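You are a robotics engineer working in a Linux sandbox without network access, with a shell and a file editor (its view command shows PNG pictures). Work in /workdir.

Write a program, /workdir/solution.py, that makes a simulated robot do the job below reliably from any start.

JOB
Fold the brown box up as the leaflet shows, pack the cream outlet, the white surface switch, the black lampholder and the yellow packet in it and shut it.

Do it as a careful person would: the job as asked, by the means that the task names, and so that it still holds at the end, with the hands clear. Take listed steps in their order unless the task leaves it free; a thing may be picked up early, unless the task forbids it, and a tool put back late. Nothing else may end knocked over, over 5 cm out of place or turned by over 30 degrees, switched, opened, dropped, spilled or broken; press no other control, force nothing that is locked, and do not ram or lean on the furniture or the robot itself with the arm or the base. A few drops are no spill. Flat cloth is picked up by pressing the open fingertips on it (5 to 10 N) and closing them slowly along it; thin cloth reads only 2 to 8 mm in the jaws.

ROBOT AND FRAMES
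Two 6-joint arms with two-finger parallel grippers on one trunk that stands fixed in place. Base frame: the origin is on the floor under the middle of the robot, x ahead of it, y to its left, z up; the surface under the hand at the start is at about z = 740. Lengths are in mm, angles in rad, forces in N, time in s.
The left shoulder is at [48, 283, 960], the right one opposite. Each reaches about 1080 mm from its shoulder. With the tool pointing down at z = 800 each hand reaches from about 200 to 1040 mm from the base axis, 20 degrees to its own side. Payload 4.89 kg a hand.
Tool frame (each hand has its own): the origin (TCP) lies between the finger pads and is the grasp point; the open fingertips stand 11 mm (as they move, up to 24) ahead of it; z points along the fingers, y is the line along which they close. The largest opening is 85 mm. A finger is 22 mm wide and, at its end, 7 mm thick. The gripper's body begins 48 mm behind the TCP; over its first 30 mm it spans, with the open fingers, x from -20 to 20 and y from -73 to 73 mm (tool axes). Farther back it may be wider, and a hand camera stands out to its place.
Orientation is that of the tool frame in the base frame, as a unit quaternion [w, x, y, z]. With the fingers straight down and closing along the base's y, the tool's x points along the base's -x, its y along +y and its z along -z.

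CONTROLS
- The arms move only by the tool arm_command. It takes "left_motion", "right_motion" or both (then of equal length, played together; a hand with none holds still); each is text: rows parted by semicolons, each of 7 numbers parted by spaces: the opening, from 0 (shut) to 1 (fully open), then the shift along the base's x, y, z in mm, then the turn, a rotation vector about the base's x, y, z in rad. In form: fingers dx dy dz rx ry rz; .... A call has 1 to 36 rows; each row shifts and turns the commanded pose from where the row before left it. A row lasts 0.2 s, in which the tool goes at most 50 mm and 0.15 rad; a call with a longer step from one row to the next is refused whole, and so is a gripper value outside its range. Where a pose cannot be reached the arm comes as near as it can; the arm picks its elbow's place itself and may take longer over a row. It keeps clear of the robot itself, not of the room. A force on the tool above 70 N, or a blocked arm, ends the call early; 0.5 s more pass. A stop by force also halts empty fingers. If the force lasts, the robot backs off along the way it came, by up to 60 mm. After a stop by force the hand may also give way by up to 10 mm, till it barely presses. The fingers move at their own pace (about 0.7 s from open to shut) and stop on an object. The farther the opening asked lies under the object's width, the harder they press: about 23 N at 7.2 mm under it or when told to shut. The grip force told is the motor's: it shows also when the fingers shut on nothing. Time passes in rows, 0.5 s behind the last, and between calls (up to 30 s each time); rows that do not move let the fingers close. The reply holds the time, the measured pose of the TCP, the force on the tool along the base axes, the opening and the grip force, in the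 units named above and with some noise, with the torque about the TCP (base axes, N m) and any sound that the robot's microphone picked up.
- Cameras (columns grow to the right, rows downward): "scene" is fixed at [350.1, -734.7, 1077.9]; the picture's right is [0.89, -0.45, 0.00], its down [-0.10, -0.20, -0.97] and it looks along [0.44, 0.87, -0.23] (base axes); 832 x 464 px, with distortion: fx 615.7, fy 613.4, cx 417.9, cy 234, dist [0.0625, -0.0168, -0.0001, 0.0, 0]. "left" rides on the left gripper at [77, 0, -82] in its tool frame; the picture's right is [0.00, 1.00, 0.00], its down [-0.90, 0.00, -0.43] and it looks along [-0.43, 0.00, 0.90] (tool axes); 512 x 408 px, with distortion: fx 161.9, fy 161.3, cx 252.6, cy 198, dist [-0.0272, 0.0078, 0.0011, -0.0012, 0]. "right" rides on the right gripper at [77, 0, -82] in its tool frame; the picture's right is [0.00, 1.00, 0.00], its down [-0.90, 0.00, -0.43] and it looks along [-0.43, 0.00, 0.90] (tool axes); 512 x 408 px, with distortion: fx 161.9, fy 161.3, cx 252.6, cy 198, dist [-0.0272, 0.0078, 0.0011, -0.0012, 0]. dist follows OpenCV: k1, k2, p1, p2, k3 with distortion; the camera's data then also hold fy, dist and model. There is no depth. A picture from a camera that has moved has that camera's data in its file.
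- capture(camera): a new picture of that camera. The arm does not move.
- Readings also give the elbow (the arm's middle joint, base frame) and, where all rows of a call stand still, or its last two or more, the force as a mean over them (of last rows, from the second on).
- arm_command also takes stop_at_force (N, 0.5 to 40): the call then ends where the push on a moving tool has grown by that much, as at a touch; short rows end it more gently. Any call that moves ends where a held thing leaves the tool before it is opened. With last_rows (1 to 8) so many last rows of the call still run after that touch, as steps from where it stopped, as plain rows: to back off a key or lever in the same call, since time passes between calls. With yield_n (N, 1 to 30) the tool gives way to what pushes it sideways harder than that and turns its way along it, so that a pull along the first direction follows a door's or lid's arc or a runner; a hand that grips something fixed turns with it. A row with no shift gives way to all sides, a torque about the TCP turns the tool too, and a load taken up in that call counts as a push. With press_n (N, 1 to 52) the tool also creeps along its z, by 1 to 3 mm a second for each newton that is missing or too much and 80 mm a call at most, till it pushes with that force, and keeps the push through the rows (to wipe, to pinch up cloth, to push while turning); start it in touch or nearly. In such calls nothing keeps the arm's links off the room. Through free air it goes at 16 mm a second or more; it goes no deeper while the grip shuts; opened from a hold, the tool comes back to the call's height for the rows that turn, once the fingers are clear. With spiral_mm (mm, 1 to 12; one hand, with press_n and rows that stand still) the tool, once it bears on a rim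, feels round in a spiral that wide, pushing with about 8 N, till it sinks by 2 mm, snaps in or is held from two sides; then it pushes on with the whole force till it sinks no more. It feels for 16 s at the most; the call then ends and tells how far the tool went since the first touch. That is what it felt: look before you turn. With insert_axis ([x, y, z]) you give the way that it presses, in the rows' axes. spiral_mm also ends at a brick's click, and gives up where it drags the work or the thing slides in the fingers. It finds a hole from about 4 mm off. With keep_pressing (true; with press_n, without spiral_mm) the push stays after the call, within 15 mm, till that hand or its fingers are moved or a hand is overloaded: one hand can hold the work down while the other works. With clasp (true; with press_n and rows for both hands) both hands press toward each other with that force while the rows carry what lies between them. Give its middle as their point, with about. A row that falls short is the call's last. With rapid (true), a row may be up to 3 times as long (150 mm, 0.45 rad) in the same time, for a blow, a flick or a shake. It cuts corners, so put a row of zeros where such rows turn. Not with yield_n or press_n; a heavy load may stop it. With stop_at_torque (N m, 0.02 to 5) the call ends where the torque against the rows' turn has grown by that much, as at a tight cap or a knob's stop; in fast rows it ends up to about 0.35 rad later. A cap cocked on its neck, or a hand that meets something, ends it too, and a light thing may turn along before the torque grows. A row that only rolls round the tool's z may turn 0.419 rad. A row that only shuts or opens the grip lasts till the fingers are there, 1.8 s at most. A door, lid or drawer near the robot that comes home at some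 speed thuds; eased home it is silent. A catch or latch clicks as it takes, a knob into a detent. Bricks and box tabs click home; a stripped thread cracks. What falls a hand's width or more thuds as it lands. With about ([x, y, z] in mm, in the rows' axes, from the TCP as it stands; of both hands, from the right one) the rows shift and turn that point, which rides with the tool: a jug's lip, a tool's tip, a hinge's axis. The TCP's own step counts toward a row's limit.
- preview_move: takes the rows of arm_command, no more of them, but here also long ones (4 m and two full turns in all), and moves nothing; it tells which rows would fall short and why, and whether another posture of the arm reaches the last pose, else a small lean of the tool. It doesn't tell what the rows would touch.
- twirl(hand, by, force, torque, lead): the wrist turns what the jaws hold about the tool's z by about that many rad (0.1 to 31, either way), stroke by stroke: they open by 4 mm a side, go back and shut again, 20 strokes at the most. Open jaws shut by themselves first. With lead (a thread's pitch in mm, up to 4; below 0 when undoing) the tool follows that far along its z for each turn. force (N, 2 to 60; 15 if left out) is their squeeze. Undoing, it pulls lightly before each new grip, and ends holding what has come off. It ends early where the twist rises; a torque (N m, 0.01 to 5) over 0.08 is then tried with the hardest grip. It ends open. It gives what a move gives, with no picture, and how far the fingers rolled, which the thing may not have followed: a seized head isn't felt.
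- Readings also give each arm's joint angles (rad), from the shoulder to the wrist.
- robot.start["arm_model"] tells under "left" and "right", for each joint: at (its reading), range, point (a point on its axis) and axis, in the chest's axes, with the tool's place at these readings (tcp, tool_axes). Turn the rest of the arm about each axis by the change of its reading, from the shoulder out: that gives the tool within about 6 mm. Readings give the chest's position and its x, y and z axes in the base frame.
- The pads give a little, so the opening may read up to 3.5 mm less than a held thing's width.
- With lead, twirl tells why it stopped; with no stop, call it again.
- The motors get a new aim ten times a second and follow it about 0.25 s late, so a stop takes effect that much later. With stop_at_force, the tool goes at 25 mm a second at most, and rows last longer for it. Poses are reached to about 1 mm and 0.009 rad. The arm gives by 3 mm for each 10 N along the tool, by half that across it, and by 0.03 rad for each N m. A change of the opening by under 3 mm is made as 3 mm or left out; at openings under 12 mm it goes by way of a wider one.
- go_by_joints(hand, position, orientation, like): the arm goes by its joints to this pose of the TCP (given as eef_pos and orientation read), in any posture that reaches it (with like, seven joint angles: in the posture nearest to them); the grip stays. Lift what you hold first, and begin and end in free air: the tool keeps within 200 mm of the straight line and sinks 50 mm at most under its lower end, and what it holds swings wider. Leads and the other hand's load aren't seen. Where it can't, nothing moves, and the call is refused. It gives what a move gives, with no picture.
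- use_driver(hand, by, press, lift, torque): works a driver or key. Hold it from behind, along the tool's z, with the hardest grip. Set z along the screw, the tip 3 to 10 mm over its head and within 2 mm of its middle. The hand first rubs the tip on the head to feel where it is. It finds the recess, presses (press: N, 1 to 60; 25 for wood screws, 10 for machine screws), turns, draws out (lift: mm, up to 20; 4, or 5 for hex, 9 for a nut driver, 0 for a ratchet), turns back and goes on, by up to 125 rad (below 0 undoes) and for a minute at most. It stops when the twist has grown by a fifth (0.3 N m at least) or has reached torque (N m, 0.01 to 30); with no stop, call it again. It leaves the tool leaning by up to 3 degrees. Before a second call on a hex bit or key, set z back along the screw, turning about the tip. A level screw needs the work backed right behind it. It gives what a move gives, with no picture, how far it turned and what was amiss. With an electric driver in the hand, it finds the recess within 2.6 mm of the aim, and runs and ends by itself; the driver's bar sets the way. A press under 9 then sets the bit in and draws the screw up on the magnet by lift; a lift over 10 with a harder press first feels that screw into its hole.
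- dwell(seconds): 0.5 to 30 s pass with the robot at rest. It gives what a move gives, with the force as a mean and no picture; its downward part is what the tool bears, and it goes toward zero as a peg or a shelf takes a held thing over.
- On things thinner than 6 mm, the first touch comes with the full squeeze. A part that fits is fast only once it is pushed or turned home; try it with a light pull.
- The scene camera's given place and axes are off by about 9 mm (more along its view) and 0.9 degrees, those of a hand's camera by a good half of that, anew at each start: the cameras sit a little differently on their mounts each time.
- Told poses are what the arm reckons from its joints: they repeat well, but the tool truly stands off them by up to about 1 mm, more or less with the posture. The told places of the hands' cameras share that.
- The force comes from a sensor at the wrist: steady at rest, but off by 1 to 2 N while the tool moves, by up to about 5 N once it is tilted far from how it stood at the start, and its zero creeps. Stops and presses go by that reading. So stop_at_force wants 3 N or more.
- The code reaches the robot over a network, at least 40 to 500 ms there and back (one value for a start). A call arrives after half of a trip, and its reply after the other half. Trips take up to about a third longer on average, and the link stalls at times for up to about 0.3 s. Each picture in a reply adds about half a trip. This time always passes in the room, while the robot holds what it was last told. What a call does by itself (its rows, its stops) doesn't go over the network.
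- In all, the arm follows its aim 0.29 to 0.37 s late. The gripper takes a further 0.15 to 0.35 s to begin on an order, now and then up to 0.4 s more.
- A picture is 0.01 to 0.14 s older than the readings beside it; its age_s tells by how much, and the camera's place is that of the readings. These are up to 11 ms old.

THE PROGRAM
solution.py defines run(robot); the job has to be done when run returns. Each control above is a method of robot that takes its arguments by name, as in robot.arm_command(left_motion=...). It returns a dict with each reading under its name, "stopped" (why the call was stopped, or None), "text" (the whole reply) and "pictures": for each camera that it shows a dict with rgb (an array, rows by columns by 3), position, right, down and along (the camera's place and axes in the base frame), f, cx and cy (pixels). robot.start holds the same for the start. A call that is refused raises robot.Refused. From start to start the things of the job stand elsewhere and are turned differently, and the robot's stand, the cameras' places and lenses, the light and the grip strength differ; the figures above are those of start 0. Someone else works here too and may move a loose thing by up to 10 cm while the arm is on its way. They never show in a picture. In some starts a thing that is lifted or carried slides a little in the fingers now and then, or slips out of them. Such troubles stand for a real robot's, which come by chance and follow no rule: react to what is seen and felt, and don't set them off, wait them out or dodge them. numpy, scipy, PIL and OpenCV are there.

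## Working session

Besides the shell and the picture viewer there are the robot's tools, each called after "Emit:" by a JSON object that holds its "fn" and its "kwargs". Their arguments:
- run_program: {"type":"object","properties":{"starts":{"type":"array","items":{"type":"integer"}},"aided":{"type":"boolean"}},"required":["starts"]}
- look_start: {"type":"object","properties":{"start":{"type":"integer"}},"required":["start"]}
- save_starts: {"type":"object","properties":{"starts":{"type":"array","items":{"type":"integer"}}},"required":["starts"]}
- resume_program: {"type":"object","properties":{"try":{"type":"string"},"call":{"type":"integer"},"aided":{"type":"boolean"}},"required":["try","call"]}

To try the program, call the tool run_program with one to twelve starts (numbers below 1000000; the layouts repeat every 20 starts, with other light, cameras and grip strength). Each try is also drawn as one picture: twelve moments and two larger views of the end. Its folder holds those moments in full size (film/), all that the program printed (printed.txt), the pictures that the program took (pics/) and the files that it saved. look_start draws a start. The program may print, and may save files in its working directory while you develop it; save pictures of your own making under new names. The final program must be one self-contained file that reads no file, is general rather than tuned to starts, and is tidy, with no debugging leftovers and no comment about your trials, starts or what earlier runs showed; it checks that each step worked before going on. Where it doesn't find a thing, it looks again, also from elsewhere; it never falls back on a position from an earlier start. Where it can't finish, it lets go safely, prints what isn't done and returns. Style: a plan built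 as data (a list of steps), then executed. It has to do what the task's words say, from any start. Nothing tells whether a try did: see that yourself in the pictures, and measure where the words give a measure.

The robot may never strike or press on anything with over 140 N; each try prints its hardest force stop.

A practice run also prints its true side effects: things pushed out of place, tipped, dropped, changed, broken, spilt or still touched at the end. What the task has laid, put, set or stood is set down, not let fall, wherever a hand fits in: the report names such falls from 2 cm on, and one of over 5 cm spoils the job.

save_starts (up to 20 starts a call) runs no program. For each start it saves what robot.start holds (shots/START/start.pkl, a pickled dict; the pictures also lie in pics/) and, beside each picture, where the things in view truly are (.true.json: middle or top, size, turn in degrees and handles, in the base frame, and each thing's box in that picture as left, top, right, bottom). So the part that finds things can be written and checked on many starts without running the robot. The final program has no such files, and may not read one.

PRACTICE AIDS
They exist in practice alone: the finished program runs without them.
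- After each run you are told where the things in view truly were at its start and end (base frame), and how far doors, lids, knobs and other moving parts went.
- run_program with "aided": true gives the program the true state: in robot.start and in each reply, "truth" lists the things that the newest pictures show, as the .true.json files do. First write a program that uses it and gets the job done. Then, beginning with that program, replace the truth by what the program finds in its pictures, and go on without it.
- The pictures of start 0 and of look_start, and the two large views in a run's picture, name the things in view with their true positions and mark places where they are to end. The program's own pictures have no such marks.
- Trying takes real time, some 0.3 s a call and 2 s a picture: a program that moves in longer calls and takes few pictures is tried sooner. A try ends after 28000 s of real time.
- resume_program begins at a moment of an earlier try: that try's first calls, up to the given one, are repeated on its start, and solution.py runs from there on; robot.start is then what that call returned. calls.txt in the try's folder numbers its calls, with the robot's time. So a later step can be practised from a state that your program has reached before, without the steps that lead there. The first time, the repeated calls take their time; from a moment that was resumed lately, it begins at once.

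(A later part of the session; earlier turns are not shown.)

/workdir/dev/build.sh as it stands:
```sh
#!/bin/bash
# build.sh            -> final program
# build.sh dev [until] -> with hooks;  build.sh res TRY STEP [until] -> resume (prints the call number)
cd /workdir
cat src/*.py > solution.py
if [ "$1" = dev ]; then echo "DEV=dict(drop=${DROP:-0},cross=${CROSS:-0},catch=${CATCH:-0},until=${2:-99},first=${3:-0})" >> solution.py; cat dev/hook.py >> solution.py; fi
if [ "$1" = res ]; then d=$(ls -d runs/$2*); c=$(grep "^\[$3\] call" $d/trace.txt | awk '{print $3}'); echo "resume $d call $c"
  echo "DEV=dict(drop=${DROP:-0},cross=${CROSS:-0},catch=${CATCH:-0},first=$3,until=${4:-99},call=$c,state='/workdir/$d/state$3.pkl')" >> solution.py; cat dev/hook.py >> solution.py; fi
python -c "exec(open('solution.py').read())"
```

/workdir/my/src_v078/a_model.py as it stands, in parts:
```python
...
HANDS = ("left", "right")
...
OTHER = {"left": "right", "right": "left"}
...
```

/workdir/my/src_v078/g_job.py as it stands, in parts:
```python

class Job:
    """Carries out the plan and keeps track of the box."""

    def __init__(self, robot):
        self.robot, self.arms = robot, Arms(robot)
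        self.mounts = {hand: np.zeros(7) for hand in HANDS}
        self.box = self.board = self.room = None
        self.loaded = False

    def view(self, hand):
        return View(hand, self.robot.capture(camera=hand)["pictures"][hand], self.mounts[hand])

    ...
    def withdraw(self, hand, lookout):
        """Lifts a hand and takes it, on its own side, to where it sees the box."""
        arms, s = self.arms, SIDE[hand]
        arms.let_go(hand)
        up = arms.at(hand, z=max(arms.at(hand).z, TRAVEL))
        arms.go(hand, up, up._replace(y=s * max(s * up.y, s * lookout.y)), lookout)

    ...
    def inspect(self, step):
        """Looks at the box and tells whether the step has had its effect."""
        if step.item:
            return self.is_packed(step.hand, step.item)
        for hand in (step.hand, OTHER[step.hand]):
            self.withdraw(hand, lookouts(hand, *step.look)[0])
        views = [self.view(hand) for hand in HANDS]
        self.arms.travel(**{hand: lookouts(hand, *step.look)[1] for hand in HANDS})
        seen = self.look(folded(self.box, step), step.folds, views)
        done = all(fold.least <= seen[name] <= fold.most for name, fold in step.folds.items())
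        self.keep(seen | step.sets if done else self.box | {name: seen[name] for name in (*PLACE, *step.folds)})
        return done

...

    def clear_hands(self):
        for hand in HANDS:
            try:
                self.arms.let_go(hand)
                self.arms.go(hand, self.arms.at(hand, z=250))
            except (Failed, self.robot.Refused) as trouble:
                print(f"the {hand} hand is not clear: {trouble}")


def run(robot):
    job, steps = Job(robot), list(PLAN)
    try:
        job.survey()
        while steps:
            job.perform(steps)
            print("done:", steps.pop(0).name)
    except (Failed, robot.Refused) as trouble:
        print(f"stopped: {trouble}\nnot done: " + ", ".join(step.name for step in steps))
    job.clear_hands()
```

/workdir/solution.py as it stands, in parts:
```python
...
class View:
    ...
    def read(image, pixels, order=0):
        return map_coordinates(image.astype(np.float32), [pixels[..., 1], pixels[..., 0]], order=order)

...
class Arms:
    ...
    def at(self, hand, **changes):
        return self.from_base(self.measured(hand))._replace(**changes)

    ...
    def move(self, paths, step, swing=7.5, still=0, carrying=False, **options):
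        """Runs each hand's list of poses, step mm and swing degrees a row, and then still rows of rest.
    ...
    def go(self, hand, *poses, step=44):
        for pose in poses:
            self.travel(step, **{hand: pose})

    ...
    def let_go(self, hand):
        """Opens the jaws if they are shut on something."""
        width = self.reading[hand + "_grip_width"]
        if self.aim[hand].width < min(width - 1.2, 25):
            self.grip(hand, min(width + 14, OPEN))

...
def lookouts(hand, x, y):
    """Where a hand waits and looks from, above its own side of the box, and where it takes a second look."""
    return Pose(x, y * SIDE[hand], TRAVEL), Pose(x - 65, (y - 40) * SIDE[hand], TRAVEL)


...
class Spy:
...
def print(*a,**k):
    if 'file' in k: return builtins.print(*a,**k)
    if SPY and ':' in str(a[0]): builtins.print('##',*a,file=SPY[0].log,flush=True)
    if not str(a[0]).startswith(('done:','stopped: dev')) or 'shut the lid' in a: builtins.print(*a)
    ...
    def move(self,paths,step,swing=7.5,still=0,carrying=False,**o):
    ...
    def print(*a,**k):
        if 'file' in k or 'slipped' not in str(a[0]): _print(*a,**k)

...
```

```bash
cd /workdir && cat src/a_model.py src/b_vision.py src/c_items.py
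```

```text
"""Fold the brown mailer box, pack four things in it and shut it.

One hand pins the card to the table while the other folds. The card springs back, so each crease
is bent past its mark and held. The hand cameras measure the box before and after every step.

Lengths are in mm, angles in degrees. The box frame lies on the table under the middle of the
box's bottom, with x toward the lid and y to the left.
"""
import re
from collections import namedtuple

import cv2
import numpy as np
from scipy.ndimage import distance_transform_edt, label, map_coordinates
from scipy.optimize import least_squares
from scipy.spatial.transform import Rotation

TABLE = 740.0
CARD = 2.7
BOARD, BOARD_TOP = np.array([95.0, 110.0]), 10.0
HANDS = ("left", "right")
SIDE = {"left": 1, "right": -1}
OTHER = {"left": "right", "right": "left"}


class Failed(Exception):
    """A step did not have its effect."""


def sin(angle):
    return np.sin(np.radians(angle))


def cos(angle):
    return np.cos(np.radians(angle))


def wrap(angle, period=360):
    return (angle + period / 2) % period - period / 2


def turn(vector):
    return Rotation.from_rotvec(np.radians(vector)).as_matrix()


def lay(points, place):
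    """Takes xy points from a frame at place = (x, y, heading) to the base frame; both broadcast."""
    points, place = np.asarray(points, float), np.asarray(place, float)
    c, s = cos(place[..., 2]), sin(place[..., 2])
    return np.stack([place[..., 0] + c * points[..., 0] - s * points[..., 1],
                     place[..., 1] + s * points[..., 0] + c * points[..., 1]], -1)


def grid(*axes):
    return np.stack(np.meshgrid(*axes, indexing="ij"), -1).reshape(-1, len(axes)).astype(float)


def at_height(xy, z):
    return np.concatenate([xy, np.broadcast_to(np.asarray(z, float), xy.shape[:-1])[..., None]], -1)


# ---------------------------------------------------------------------------------------- the box

Panel = namedtuple("Panel", "parent hinge out outline")


def both_halves(half):
    return half + [(x, -y) for x, y in reversed(half)]


def make_panels():
    """The flat blank: each panel's parent, the middle of its hinge, the way it extends, its outline."""
    panels = {
        "bottom": (None, (81.5, 0), (-1, 0), both_halves([(-81.7, 91.4), (81.5, 91.4)])),
        "front wall": ("bottom", (-81.7, 0), (-1, 0), both_halves([(-131, 92), (-81.7, 92)])),
        "wall top": ("front wall", (-131, 0), (-1, 0), both_halves([(-137.5, 88.6), (-131, 89.5)])),
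        "inner wall": ("wall top", (-137.5, 0), (-1, 0), both_halves(
            [(-184.2, 33), (-187.1, 35), (-187.1, 66), (-184.2, 68), (-184.3, 85.8), (-137.5, 88.6)])),
        "back wall": (None, (81.5, 0), (1, 0), both_halves([(81.5, 92), (130.7, 92)])),
        "lid": ("back wall", (130.7, 0), (1, 0), both_halves([(130.7, 87.5), (283.6, 87.5)])),
        "flap": ("lid", (283.6, 0), (1, 0), both_halves([(283.6, 82.4), (324.8, 70.6)])),
    }
    for hand, s in SIDE.items():
        for name, parent, hinge, out, outline in [
            ("side", "bottom", (0, 91.4), (0, 1), [(-79, 91.4), (-79, 140.2), (79, 140.2), (79, 91.4)]),
            ("front ear", hand + " side", (-78.3, 116), (-1, 0),
             [(-78.3, 94), (-137.8, 94), (-138.1, 128.5), (-117.6, 138.7), (-78.3, 138.3)]),
            ("back ear", hand + " side", (78.3, 116), (1, 0),
             [(78.3, 94), (78.3, 138.2), (114.8, 138.7), (134.9, 128.6), (135, 94)]),
            ("wing", "lid", (210, 87.5), (0, 1), [(137, 87.5), (140.7, 98.4), (151, 109.9), (168.5, 120.9),
                                                 (182.8, 128), (261.7, 128), (277.6, 87.5)]),
        ]:
            panels[f"{hand} {name}"] = (parent, (hinge[0], s * hinge[1]), (out[0], s * out[1]),
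                                        [(x, s * y) for x, y in outline][::s])
    return {name: Panel(p[0], *(np.array(v, float) for v in p[1:])) for name, p in panels.items()}


def edge_samples(outline):
    """Points along a clockwise outline, with their outward normals."""
    points, normals = [], []
    for a, b in zip(outline, np.roll(outline, -1, 0)):
        length = np.linalg.norm(b - a)
        for d in np.arange(4, length - 3.9, 4):
            points.append(a + (b - a) * d / length)
            normals.append(np.array([a[1] - b[1], b[0] - a[0]]) / length)
    return np.array(points), np.array(normals)


PANELS = make_panels()
EDGES = {name: edge_samples(panel.outline) for name, panel in PANELS.items()}
PLACE = ("x", "y", "heading")


def panel_frames(box):
    """For a box (a dict of its place and its hinge angles): each panel's rotation and shift."""
    frames = {None: (turn([0, 0, box["heading"]]), np.array([box["x"], box["y"], TABLE]))}
    for name, panel in PANELS.items():
        rotation, shift = frames[panel.parent]
        fold = turn(np.array([panel.out[1], -panel.out[0], 0]) * box.get(name, 0))
        pivot = np.array([*panel.hinge, CARD / 2])
        frames[name] = (rotation @ fold, shift + rotation @ (pivot - fold @ pivot))
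    return frames


def on_panel(frame, xy, z=CARD / 2):
    return at_height(xy, z) @ frame[0].T + frame[1]


def rim_points(box):
    """Points along the panels' edges, in the box frame."""
    frames = panel_frames({**box, "x": 0, "y": 0, "heading": 0})
    return np.vstack([on_panel(frames[name], points[::4]) for name, (points, _) in EDGES.items()])


def box_points(box):
    """Points on the card and points on the table round it, in the box frame."""
    frames = panel_frames({**box, "x": 0, "y": 0, "heading": 0})
    card = np.vstack([on_panel(frames[name], (points - 3 * normals)[::4])
                      for name, (points, normals) in EDGES.items()])
    ring = grid(np.arange(-220, 360, 16), np.arange(-176, 177, 16))
    hulls = [cv2.convexHull(on_panel(frames[name], panel.outline)[:, :2].astype(np.float32))
             for name, panel in PANELS.items()]
    gap = np.array([-max(cv2.pointPolygonTest(hull, tuple(p), True) for hull in hulls) for p in ring])
    return card, at_height(ring[(gap > 8) & (gap < 28)], TABLE)


def place_of(box):
    return np.array([box[name] for name in PLACE], float)


# ----------------------------------------------------------------------------------------- seeing

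class View:
    """A hand camera's picture. Colours are taken relative to the green table top, which cancels
    the light and the camera's cast. mount is that camera's correction: shift, turn and zoom."""

    def __init__(self, hand, picture, mount):
        self.hand, self.picture, self.mount = hand, picture, mount
        self.eye = np.array(picture["position"], float)
        self.axes = np.array([picture["right"], picture["down"], picture["along"]], float).T
        self.size = picture["rgb"].shape[:2]
        rgb = cv2.GaussianBlur(picture["rgb"].astype(np.float32), (0, 0), 0.7) + 4
        rgb /= self.table_colour(rgb)
        self.light = np.log(rgb[..., 1])
        self.red = np.log(rgb[..., 0]) - self.light
        self.blue = np.log(rgb[..., 2]) - self.light
        self.warm = rgb @ np.float32([0.7, 0.4, -1.1])
        self.table = (self.red < 0.05) & (abs(self.blue + 0.02) < 0.09) & (self.light > -1.0)
        self.card = (self.red > 0.19) & (self.red < 0.5) & (self.blue < -0.09) & (self.blue > -1.15 * self.red)
        self.bare = self.table | (self.blue > 0.05) & (self.light > -0.7)
        self.dark = (self.light < 0) & ~self.table & ~self.card
        self.cover = np.where(self.card, 1.0, -1.0 * (self.table | (self.light > -0.3)))

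    @staticmethod
    def table_colour(rgb):
        log = np.log(rgb[::2, ::2].reshape(-1, 3))
        log = log[(log[:, 1] > np.log(55)) & (log.max(1) < np.log(250)) & (abs(log[:, 2] - log[:, 0]) < 0.4)]
        green = log[:, 1] - 0.75 * log[:, 0] - 0.25 * log[:, 2]
        return np.exp(np.median(log[green > np.percentile(green, 97) - 0.05], 0))

    def camera(self, mount):
        mount = self.mount if mount is None else mount
        focus = np.array([self.picture["f"], self.picture["fy"]]) * (1 + mount[6] / 100)
        return self.eye + self.axes @ mount[:3], self.axes @ turn(mount[3:6]), focus

    def project(self, points, mount=None):
        eye, axes, focus = self.camera(mount)
        local = (points - eye) @ axes
        x, y = (np.clip(local[..., i] / np.maximum(local[..., 2], 5), -8, 8) for i in (0, 1))
        k1, k2, p1, p2, k3 = self.picture["dist"]
        r2 = np.minimum(x * x + y * y, 4.5)
        k = 1 + r2 * (k1 + r2 * (k2 + r2 * k3))
        bent = np.stack([x * k + 2 * p1 * x * y + p2 * (r2 + 2 * x * x),
                         y * k + 2 * p2 * x * y + p1 * (r2 + 2 * y * y)], -1)
        return bent * focus + (self.picture["cx"], self.picture["cy"])

    def back_project(self, pixels, z):
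        eye, axes, focus = self.camera(None)
        matrix = np.array([[focus[0], 0, self.picture["cx"]], [0, focus[1], self.picture["cy"]], [0, 0, 1]])
        rays = cv2.undistortPoints(np.array(pixels, float).reshape(-1, 1, 2), matrix,
                                   np.array(self.picture["dist"], float))[:, 0]
        rays = at_height(rays, 1) @ axes.T
        return eye[:2] + rays[:, :2] * (z - eye[2]) / np.minimum(rays[:, 2:], -0.05)

    @staticmethod
    def read(image, pixels, order=0):
        return map_coordinates(image.astype(np.float32), [pixels[..., 1], pixels[..., 0]], order=order)

    def silhouette(self, box):
        mask = np.zeros(self.size, np.uint8)
        frames = panel_frames(box)
        for name, panel in PANELS.items():
            corners = panel.outline
            ends = np.roll(corners, -1, 0)
            outline = np.linspace(corners, ends, 8, endpoint=False, axis=1).reshape(-1, 2)
            for z in (0, CARD / 2, CARD):
                pixels = self.project(on_panel(frames[name], outline, z))
                cv2.fillPoly(mask, [np.round(pixels * 8).astype(np.int32)], 1, shift=3)
        return mask

    def find_edges(self, box, reach):
        """Where the box's outline shows against table or floor, within reach pixels of where it is due."""
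        frames, mask = panel_frames(box), self.silhouette(box)
        steps = np.arange(-reach - 4, reach + 4.1, 0.5)
        found = []
        for name, (points, normals) in EDGES.items():
            low, high, ahead, along = (self.project(on_panel(frames[name], xy, z)) for xy, z in [
                (points, 0), (points, CARD), (points + normals, 0), (points + normals[:, ::-1] * (1, -1), 0)])
            across = (along - low)[:, ::-1] * (1, -1)
            scale = np.linalg.norm(across, axis=1) + 1e-9
            across /= scale[:, None]
            facing = np.sum((ahead - low) * across, 1)
            across *= np.sign(facing)[:, None]
            upper = np.sum((high - low) * across, 1) > 0
            due = np.where(upper[:, None], high, low)
            line = due[:, None] + across[:, None] * steps[:, None]
            good = (abs(facing) > 0.12 * scale) & (scale > 0.2)
            good &= (self.read(mask, due + 2.5 * across) + self.read(mask, due + 5 * across)) == 0
            good &= np.all((line[:, [0, -1]] > 1) & (line[:, [0, -1]] < np.array(self.size[::-1]) - 2), (1, 2))
            warm, card, bare = self.read(self.warm, line, 1), self.read(self.card, line), self.read(self.bare, line)
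            for i in np.flatnonzero(good):
                fall = (warm[i, 5:-11] - warm[i, 11:-5]) * card[i, 3:-13] * bare[i, 15:-1]
                k = 8 + np.argmax(fall / (1 + 0.03 * abs(steps[8:-8])))
                if fall[k - 8] > 0.07:
                    slope = np.maximum(warm[i, k - 5:k + 4] - warm[i, k - 3:k + 6], 0) ** 2
                    edge = due[i] + across[i] * (slope @ steps[k - 4:k + 5] / slope.sum())
                    found.append((name, [*points[i], CARD * upper[i], *edge, *across[i]]))
        return {name: np.array([row for n, row in found if n == name]) for name in {n for n, _ in found}}


def fit_box(views, box, spread, reaches=(9, 4, 2), calibrate=False):
    """Fits the entries of box named in spread (each with its expected error) to the outlines in the
    views, and with calibrate the cameras' mounts too. Returns the box, each entry's remaining error
    and the number of outline points that agree."""
    names = list(spread)
    mounts = {view.hand: view.mount for view in views} if calibrate else {}
    start = np.concatenate([[box.get(name, 0) for name in names], [0], *mounts.values()])
    prior = np.concatenate([list(spread.values()), [0.3], *[[8, 8, 12, 1, 1, 1, 0.5]] * len(mounts)])

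    def unpack(x):
        return {**box, **dict(zip(names, x))}, dict(zip(mounts, x[len(names) + 1:].reshape(-1, 7)))

    def misfit(x):
        trial, trial_mounts = unpack(x)
        frames = panel_frames(trial)
        errors = [(x - start) / prior * 0.6]
        for view, seen, rows in edges:
            points = np.vstack([on_panel(frames[name], r[:, :2], r[:, 2]) for name, r in seen.items()])
            pixels = view.project(points, trial_mounts.get(view.hand))
            off = np.sum((rows[:, 3:5] - pixels) * rows[:, 5:], 1) - x[len(names)]
            errors.append(np.sign(off) * soft * np.sqrt(np.log1p((off / soft) ** 2)))
        return np.concatenate(errors)

    x = start
    for reach in reaches:
        edges = [(view, view.find_edges(unpack(x)[0], reach)) for view in views]
        edges = [(view, seen, np.vstack(list(seen.values()))) for view, seen in edges if seen]
        soft = reach / 3
        result = least_squares(misfit, x, x_scale=prior, max_nfev=15)
        x = result.x
        for hand, mount in unpack(x)[1].items():
            mounts[hand][:] = mount
    error = np.sqrt(np.diag(np.linalg.inv(result.jac.T @ result.jac + np.diag(1e-3 / prior ** 2))))
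    return unpack(x)[0], dict(zip(names, error)), int(np.sum(abs(result.fun[len(x):]) < 0.75))


def search(views, pattern, colour, start, shift, swing):
    """The place, within shift and swing of start, where colour(view) is high at the pattern's first
    points and low at its second. Returns the match (2 is perfect) and the place."""
    best = np.array(start, float)
    for step, blur in ((20, 4), (7, 2), (3, 1)):
        shifts, swings = (np.arange(-np.ceil(r / s), np.ceil(r / s) + 1) * s
                          for r, s in ((shift, step), (swing, step / 2.5)))
        places = best + grid(shifts, shifts, swings)
        score = np.zeros(len(places))
        for view in views:
            image = cv2.GaussianBlur(colour(view).astype(np.float32), (0, 0), blur)
            for points, sign in zip(pattern, (1, -1)):
                points = points[::step // 7 + 1]
                pixels = view.project(at_height(lay(points[:, :2], places[:, None]), points[:, 2]))
                score += sign * view.read(image, pixels).mean(1)
        best, shift, swing = places[np.argmax(score)], step, step / 2.5
    return score.max() / len(views), best


def search_box(views, box, starts, shift, swing):
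    pattern = box_points(box)
    found = [search(views, pattern, lambda view: view.cover, start, shift, swing) for start in starts]
    x, y, heading = max(found, key=lambda match: match[0])[1]
    return {**box, "x": x, "y": y, "heading": wrap(heading)}


def best_angles(views, box, names):
    """The box with the named hinges set so that its silhouette holds most card and least else.
    Between shapes that look alike, the one nearest to the given box wins."""
    def merit(shape):
        cover = sum(view.cover[view.silhouette(shape) > 0].sum() for view in views)
        return cover - 2 * sum(abs(shape[name] - box[name]) for name in names)

    choices = [[box[name], *range(0, 101, 10 * len(names))] for name in names]
    return max(({**box, **dict(zip(names, angles))} for angles in grid(*choices)), key=merit)


def conflict(views, box):
    """The share of the box's silhouette that shows bare table."""
    masks = [cv2.erode(view.silhouette(box), np.ones((3, 3), np.uint8)) > 0 for view in views]
    table, card = (sum(getattr(view, name)[mask].sum() for view, mask in zip(views, masks))
                   for name in ("table", "card"))
    return (table + 1) / (table + card + 1)


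def find_board(views):
    """The place of the dark board that the things lie on."""
    points = grid(np.arange(-110, 111, 10), np.arange(-125, 126, 10))
    beyond = np.max(abs(points) - BOARD, 1)
    pattern = [at_height(points[(beyond > low) & (beyond < high)], TABLE + BOARD_TOP)
               for low, high in ((-20, -2), (2, 20))]
    return search(views, pattern, lambda view: 1.0 * view.dark - view.table - view.card,
                  (600, -130, 0), 260, 90)


# ------------------------------------------------------------------------------ the things to pack

# rings: half length, half width, height and roundness of the foot and the top of what the masks show.
# width, length: its size where it is gripped. squeeze: how much less the jaws are told. grasp: the fingertips'
# height above its foot. slot: its place in the box. period: the turn after which it looks the same.
Item = namedtuple("Item", "name masks rings width length squeeze grasp slot period", defaults=(180,))


def pale(view):
    tint = ((view.red > 0.06) | (view.picture["rgb"][..., 0] > 230)) & (view.blue > -0.25)
    return [tint & (view.light - 4 * np.maximum(view.red - 0.19, 0) > level) for level in (-0.15, 0.05, 0.2)]


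def yellow(view):
    hue = (view.blue + view.red < -0.1) & (view.light > -0.7)
    glare = (cv2.dilate(np.uint8(hue), np.ones((15, 15))) > 0) & (view.light > 0.3) & ~view.card
    return [hue, hue | glare]


def brass(view):
    """The black lampholder hardly shows on the dark board, but the contact in its middle does."""
    warm = (view.red - view.blue > 0.45) & (view.light > -0.9)
    patches = label(warm | ~view.dark)[0]
    return [warm & (np.bincount(patches.ravel())[patches] < 250)]


ITEMS = [
    Item("cream outlet", pale, [(38, 28, 0, 0.4), (37, 27, 30, 0.4)], 56, 76, 8, 14, (-24, 32)),
    Item("white surface switch", pale, [(31, 21, 0, 0.4), (30, 20, 25, 0.4)], 42, 62, 8, 12, (-28, -40)),
    Item("black lampholder", brass, [(4, 4, 14, 1), (4, 4, 15, 1)], 35, 35, 8, 14, (46, 30), 1),
    Item("yellow packet", yellow, [(28, 20, 0, 0.05), (28, 20, 22, 0.05)], 40, 56, 3, 9, (40, -38)),
]
ROUND = np.column_stack([cos(np.arange(7.5, 360, 15)), sin(np.arange(7.5, 360, 15))])


def fit_item(view, item, outline, floor):
    """Lays the thing's shape into an outline in the picture, from which its shaded sides may be
    missing. Returns the misfit in mm and the place."""
    shape = np.array([at_height(np.sign(ROUND) * abs(ROUND) ** roundness * (a, b), TABLE + floor + z)
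                      for a, b, z, roundness in item.rings])
    extent = (outline @ ROUND.T).max(0) + 0.3
    middle = view.back_project(outline.mean(0), shape[-1, 0, 2])[0]
    scale = np.linalg.norm(view.eye - (*middle, shape[-1, 0, 2])) / view.picture["f"]

    def misfit(x):
        foot, top = (view.project(at_height(lay(shape[..., :2], x), shape[..., 2])) @ ROUND.T).max(1)
        return (np.clip(extent, top, np.maximum(foot, top)) - extent) * scale

    best = min((least_squares(misfit, [*middle, heading], max_nfev=12) for heading in range(5, item.period + 5, 60)),
               key=lambda result: result.cost)
    return np.sqrt(np.mean(best.fun ** 2)), best.x


def spot_item(view, item, near, within):
    """The pose, in the base frame, to grasp the thing in, or None if the view does not show it."""
    best, grasp = 2.2, None
    for mask in item.masks(view):
        mask = cv2.morphologyEx(np.uint8(mask), cv2.MORPH_OPEN, np.ones((3, 3)))
        for contour in cv2.findContours(mask, cv2.RETR_EXTERNAL, cv2.CHAIN_APPROX_NONE)[0]:
            outline = cv2.convexHull(contour)
            flat = view.back_project(outline, TABLE + 30)
            size = cv2.contourArea(np.float32(flat)) / (4 * np.prod(item.rings[1][:2]))
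            if not 0.2 < size < 2.2 or np.linalg.norm(flat.mean(0) - near) > within + 30:
                continue
            around = view.project(at_height(flat.mean(0) + ROUND * (item.width / 2 + 24), TABLE + BOARD_TOP))
            floor = (BOARD_TOP if view.read(view.dark, around).mean() > 0.35
                     else CARD * view.read(view.card, around).mean())
            misfit, (x, y, heading) = fit_item(view, item, outline[:, 0].astype(float), floor)
            if misfit < best and np.hypot(x - near[0], y - near[1]) < within:
                best, grasp = misfit, Pose(x, y, floor + item.grasp, wrap(heading, item.period), width=item.width + 16)
    return grasp
```

```bash
cd /workdir && cat dev/hook.py && ls runs | tail -12 && grep -n -i "meet\|Failed\|stopped" runs/078*328*/printed.txt | head -20
```

```text
# ======================= development only =======================
import pickle, time
np.set_printoptions(precision=1, suppress=True, linewidth=200)
SH={'front wall':'F','wall top':'T','inner wall':'I','left side':'Ls','right side':'Rs','left front ear':'Lf','right front ear':'Rf','left back ear':'Lb','right back ear':'Rb','back wall':'B','lid':'lid','left wing':'Lw','right wing':'Rw','flap':'fl','bottom':'tip'}
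TN={k:'brown box '+k.replace(' wing',' lid wing').replace('flap','lid flap') for k in SH}
class Spy:
    def __init__(s,r): s.r=r; s.start=r.start; s.Refused=r.Refused; s.n=DEV.get('call',0); s.T={}; s.fresh={}; s.log=open('trace.txt','w'); s.job=None; s.la={}; s.note(r.start); s.t=0
    def note(s,r):
        s.fresh={t['name']:t for t in r.get('truth',[])}; s.T.update(s.fresh)
    def angles(s): return {k:s.fresh[n]['now'] for k,n in TN.items() if 'now' in s.fresh.get(n,{})}
    def place(s):
        T=s.fresh
        if 'brown box' not in T: return None
        t=T['brown box']; a=t['yaw']+90; A=[a]; C=[]
        for n,k in (('front wall',1),('back wall',-1)):
            if 'brown box '+n in T: x=T['brown box '+n]['axis']; A.append(a+wrap(np.degrees(np.arctan2(-k*x[0],k*x[1]))-a))
        a=np.mean([x for x in A if abs(x-a)<2])
        if 'brown box back wall' in T and t['tilt']>1: return np.array([*(np.array(T['brown box back wall']['pivot'][:2])-lay((81.5,0),(0,0,a))),wrap(a)])
        C=[t['centre'][:2]]+[np.array(T['brown box '+n]['pivot'][:2])-lay(p,(0,0,a)) for n,p in {'front wall':(-81.7,0),'back wall':(81.5,0),'left side':(0,91.4),'right side':(0,-91.4)}.items() if 'brown box '+n in T]
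        return np.array([*np.mean(C,0),wrap(a)])
    def say(s,*a): print(*a); print(*a,file=s.log,flush=True)
    def quiet(s,*a): print(*a,file=s.log,flush=True)
    def __getattr__(s,name):
        def call(**kw):
            r=getattr(s.r,name)(**kw); s.n+=1; s.note(r)
            if name!='capture':
                s.t=r['time_s']; A=s.job.arms; old=A.reading; A.reading=r; o=f"{s.n} {s.t:.0f}s "+' '.join(k for k in kw if 'motion' not in k)
                for h in HANDS:
                    if h+'_motion' in kw or name=='dwell':
                        p=A.at(h); f=np.array(r[h+'_ft_force'],float); f[:2]=lay(f[:2],(0,0,-A.place[2]))
                        o+=f" {h[0]}({p.x:.0f},{p.y:.0f},{p.z:.1f} r{p.roll:.0f} l{p.lean_x:.0f},{p.lean_y:.0f} w{r[h+'_grip_width']:.0f}) f{np.round(f).astype(int).tolist()}".replace(', ',',')
                    elif np.linalg.norm(r[h+'_ft_force'])>5: o+=f" [{h[0]}{np.linalg.norm(r[h+'_ft_force']):.0f}]"
                A.reading=old
                o+=' '+' '.join(f'{SH[k]}{v:.0f}' for k,v in s.angles().items() if abs(v)>1.5 and abs(v-s.la.get(k,0))>1.5); s.la={**s.la,**{k:v for k,v in s.angles().items() if abs(v-s.la.get(k,0))>1.5}}
                print(o,'STOP' if r['stopped'] else '',file=s.log,flush=True)
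                for l in r['text'].split('\n'):
                    if not l.startswith(('stops so','time_s','left_','right_','chest','left joints','right joints','stopped')): (s.quiet if 'click' in l else s.say)(f'  {s.n}>',l[:190])
            return r
        return call
LOOKS=[]
_locate=Job.locate
def locate(self,views,box,hinges=()):
    S=self.robot; rec=dict(n=S.n,views=[(v.hand,v.picture,v.mount.copy()) for v in views],box=dict(box),hinges=list(hinges),place=S.place(),angles=S.angles()); LOOKS.append(rec)
    pickle.dump(rec,open(f'look{S.n:04d}.pkl','wb')); t=time.time()
    b=_locate(self,views,box,hinges); p=S.place(); A=S.angles()
    if b is None: S.say(f'  {S.n} locate none'); return b
    o=f"  {S.n} at {place_of(b)} moved {place_of(b)-place_of(box)}"+(f" err {place_of(b)-p}" if p is not None else '')+' '+' '.join(f"{SH[k]}{b[k]:.0f}"+(f"/{A[k]:.0f}" if k in A else '') for k in b if k in SH and (k in hinges or abs(b[k]-A.get(k,b[k]))>5))+f' c{conflict(views,b):.3f} {time.time()-t:.0f}s'
    print(o,file=S.log,flush=True)
    return b
Job.locate=locate
def _note(self,tag):
    S=self.robot; S.capture(camera='scene'); print('  note',tag,' '.join(f'{SH[k]}{v:.0f}' for k,v in S.angles().items() if k in ('back wall','lid','flap')),file=S.log,flush=True)
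Job.note=_note
_spot=spot_item
def spot_item(view,item,near,within):
    S=SPY[0]; r=_spot(view,item,near,within); t=S.T.get(item.name)
    pickle.dump(dict(view=(view.hand,view.picture,view.mount.copy()),item=item.name,near=np.array(near),within=within,truth={i.name:S.T.get(i.name) for i in ITEMS}),open(f'spot{S.n:04d}_{len(SPY)}.pkl','wb')); SPY.append(0)
    o=f'  {S.n} spot {item.name[:5]} '+('none' if r is None else f'{np.array(r[:4])}')
    if r and t: o+=f" err {np.array([r.x-t['centre'][0],r.y-t['centre'][1],wrap(r.roll-t['yaw']-90,item.period)])}"
    print(o,file=S.log,flush=True); return r
SPY=[]
_perform=Job.perform
def perform(self,steps):
    S=self.robot; i=len(PLAN)-len(steps); self.arms.wait(0.5)
    pickle.dump({k:(v.__dict__ if k=='room' else v) for k,v in self.__dict__.items() if k not in('robot','arms')}|{'aim':{h:tuple(p) for h,p in self.arms.aim.items()}},open(f'state{i}.pkl','wb'))
    S.quiet(f"[{i}] call {S.n} {S.t:.0f}s margin {self.room.step_margin(steps[0],self.box,self.arms.place):.0f}")
    if i>=DEV.get('until',99): raise Failed('dev end')
    _perform(self,steps)
Job.perform=perform
_survey=Job.survey
def survey(self):
    self.robot.job=self
    if 'state' in DEV:
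        d=pickle.load(open(DEV['state'],'rb')); room=Room.__new__(Room); room.__dict__.update(d.pop('room')); aim=d.pop('aim')
        self.__dict__.update(d,room=room); self.arms.aim={h:Pose(*p) for h,p in aim.items()}; self.keep(self.box); self.arms.sync(*HANDS)
        if self.robot.start.get('truth') is not None: self.robot.capture(camera='scene')
    else:
        _survey(self); p=self.robot.place(); print('survey',self.arms.place,'err',None if p is None else self.arms.place-p,'edge',self.room.edge,'board',self.board)
Job.survey=survey
import builtins
def print(*a,**k):
    if 'file' in k: return builtins.print(*a,**k)
    if SPY and ':' in str(a[0]): builtins.print('##',*a,file=SPY[0].log,flush=True)
    if not str(a[0]).startswith(('done:','stopped: dev')) or 'shut the lid' in a: builtins.print(*a)
_run=run
def run(robot):
    global PLAN
    FULL=PLAN
    class Part(list):
        def __iter__(s): return iter(FULL[DEV.get('first',0):])
    PLAN=Part(FULL); SPY.append(Spy(robot)); _run(SPY[0])

if DEV.get('drop'):
    _move=Arms.move; DROPPED=set(); RNG=[]
    def move(self,paths,step,swing=7.5,still=0,carrying=False,**o):
        if carrying and step==25 and paths['right'][0].width not in DROPPED:
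            if not RNG: RNG.append(np.random.default_rng(int(self.place[0]*1000)))
            goal=paths['right'][0]; DROPPED.add(goal.width)
            way=[p[0] for p in self.fill_in(paths,[[self.in_base('right',goal)]],step,swing)]
            k=int(RNG[0].integers(0,len(way)))
            way=way[:k]+[p._replace(width=p.width+22) for p in (way[k:]+way[-1:]*4)[:4]]
            while way:
                part,way=way[:36],way[36:]
                self.reading=self.robot.arm_command(right_motion=';'.join(self.row('right',p) for p in part))
            self.sync('right'); S=self.robot; S.capture(camera='right')
            it=[i for i in ITEMS if goal.width+i.squeeze in (i.width,i.length)][0]; t=S.fresh.get(it.name)
            S.say('drop',it.name[:6],np.round(self.at('right')[:2]),t and (np.round(self.from_base(Pose(*t['centre']))[:3]),t['tilt']))
            return True
        return _move(self,paths,step,swing,still,carrying,**o)
    Arms.move=move
    _perform2=Job.perform
    def perform2(self,steps):
        try: _perform2(self,steps)
        except Failed as e:
            if not steps[0].item: raise
            self.robot.say('GAVE UP',steps[0].name)
    Job.perform=perform2
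    _print=print
    def print(*a,**k):
        if 'file' in k or 'slipped' not in str(a[0]): _print(*a,**k)

if DEV.get('cross'):
    _take=take; CROSSED=set(); _touch=Arms.touch
    def take(arms,hand,item,grasp):
        if item.name in CROSSED: return _take(arms,hand,item,grasp)
        CROSSED.add(item.name); n=[0]
        def touch(self,*a,**k):
            n[0]+=1
            return True if n[0]<3 else _touch(self,*a,**k)
        Arms.touch=touch
        try: return _take(arms,hand,item,grasp)
        finally: Arms.touch=_touch

if DEV.get('catch'):
    _push=Arms.push; CATCH=[(8,3),(12,3),(12,6)][DEV['catch']-1:DEV['catch']]
    def push(self,hand,*poses,**o):
        if CATCH and o.get('swing')==3 and o.get('stop_at_force')==CATCH[0][0]:
            _push(self,hand,*poses[:CATCH.pop(0)[1]],**o); return True
        return _push(self,hand,*poses,**o)
    Arms.push=push
074_start338
075_start338
076_start338
077_start338
078_start328
078_start402
078_start405
078_start410
078_start413
078_start416
078_start417
078_start418
2:  233> left hand out of reach, approached as far as the arm can: row 32 (row 32: the arm would meet the other arm; short by 3.0 mm and 0.0 rad)
3:  234> left hand out of reach, approached as far as the arm can: row 1 (row 1: the arm would meet the other arm; short by 4.0 mm and 0.0 rad)
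4:  265> left hand out of reach, approached as far as the arm can: row 14 (row 14: the arm would meet the other arm; short by 4.0 mm and 0.0 rad)
5:  318> left hand out of reach, approached as far as the arm can: row 4 (row 4: the arm would meet the other arm; short by 9.0 mm and 0.0 rad)
6:  319> left hand out of reach, approached as far as the arm can: row 1 (row 1: the arm would meet the other arm; short by 16.0 mm and 0.0 rad)
7:  320> left hand out of reach, approached as far as the arm can: row 1 (row 1: the arm would meet the other arm; short by 16.0 mm and 0.0 rad)
9:  321> left hand out of reach, approached as far as the arm can: row 1 (row 1: the arm would meet the other arm; short by 23.0 mm and 0.0 rad)
10:  322> left hand out of reach, approached as far as the arm can: row 1 (row 1: the arm would meet the other arm; short by 23.0 mm and 0.0 rad)
11:  323> left hand out of reach, approached as far as the arm can: row 1 (row 1: the arm would meet the other arm; short by 23.0 mm and 0.0 rad)
12:stopped: a hand does not get to its place
14:  324> left hand out of reach, approached as far as the arm can: row 1 (row 1: the arm would meet the other arm; short by 41.0 mm and 0.0 rad)
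15:  325> left hand out of reach, approached as far as the arm can: row 1 (row 1: the arm would meet the other arm; short by 41.0 mm and 0.0 rad)
16:  326> left hand out of reach, approached as far as the arm can: row 1 (row 1: the arm would meet the other arm; short by 41.0 mm and 0.0 rad)
```

```bash
cd /workdir && python - <<'E'
import re
p='src/g_job.py'; s=open(p).read()
s=s.replace('''

class Job:
''','''

# ---------------------------------------------------------------------------------- carrying it out

def one_by_one(move, first):
    """Moves one hand, then the other, and the first again in case the other arm was in its way."""
    with suppress(Failed):
        move(first)
    move(OTHER[first])
    move(first)


class Job:
''',1)
s=s.replace('''        for hand in (step.hand, OTHER[step.hand]):
            self.withdraw(hand, lookouts(hand, *step.look)[0])
''','''        one_by_one(lambda hand: self.withdraw(hand, lookouts(hand, *step.look)[0]), step.hand)
''',1)
s=s.replace('''    def clear_hands(self):
        for hand in HANDS:
            try:
                self.arms.let_go(hand)
                self.arms.go(hand, self.arms.at(hand, z=250))
            except (Failed, self.robot.Refused) as trouble:
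                print(f"the {hand} hand is not clear: {trouble}")
''','''    def lift_clear(self, hand):
        self.arms.let_go(hand)
        self.arms.go(hand, self.arms.at(hand, z=250))
''',1)
s=s.replace('''    job.clear_hands()
''','''    try:
        one_by_one(job.lift_clear, "left")
    except (Failed, robot.Refused) as trouble:
        print(f"the hands are not clear: {trouble}")
''',1)
open(p,'w').write(s)
p='src/a_model.py'; s=open(p).read()
s=s.replace("from collections import namedtuple\n","from collections import namedtuple\nfrom contextlib import suppress\n",1)
open(p,'w').write(s)
E
dev/build.sh && awk 'length>120{print FILENAME": "FNR": "length}' src/*.py; grep -n "^# ---" solution.py | awk '{print length($0)-length($1)+1, $0}' | cut -c1-20; dev/build.sh dev
```

```text
98 63:# ------------
98 152:# -----------
99 343:# -----------
98 416:# -----------
98 579:# -----------
98 699:# -----------
98 1052:# ----------
100 1128:# ---------
```

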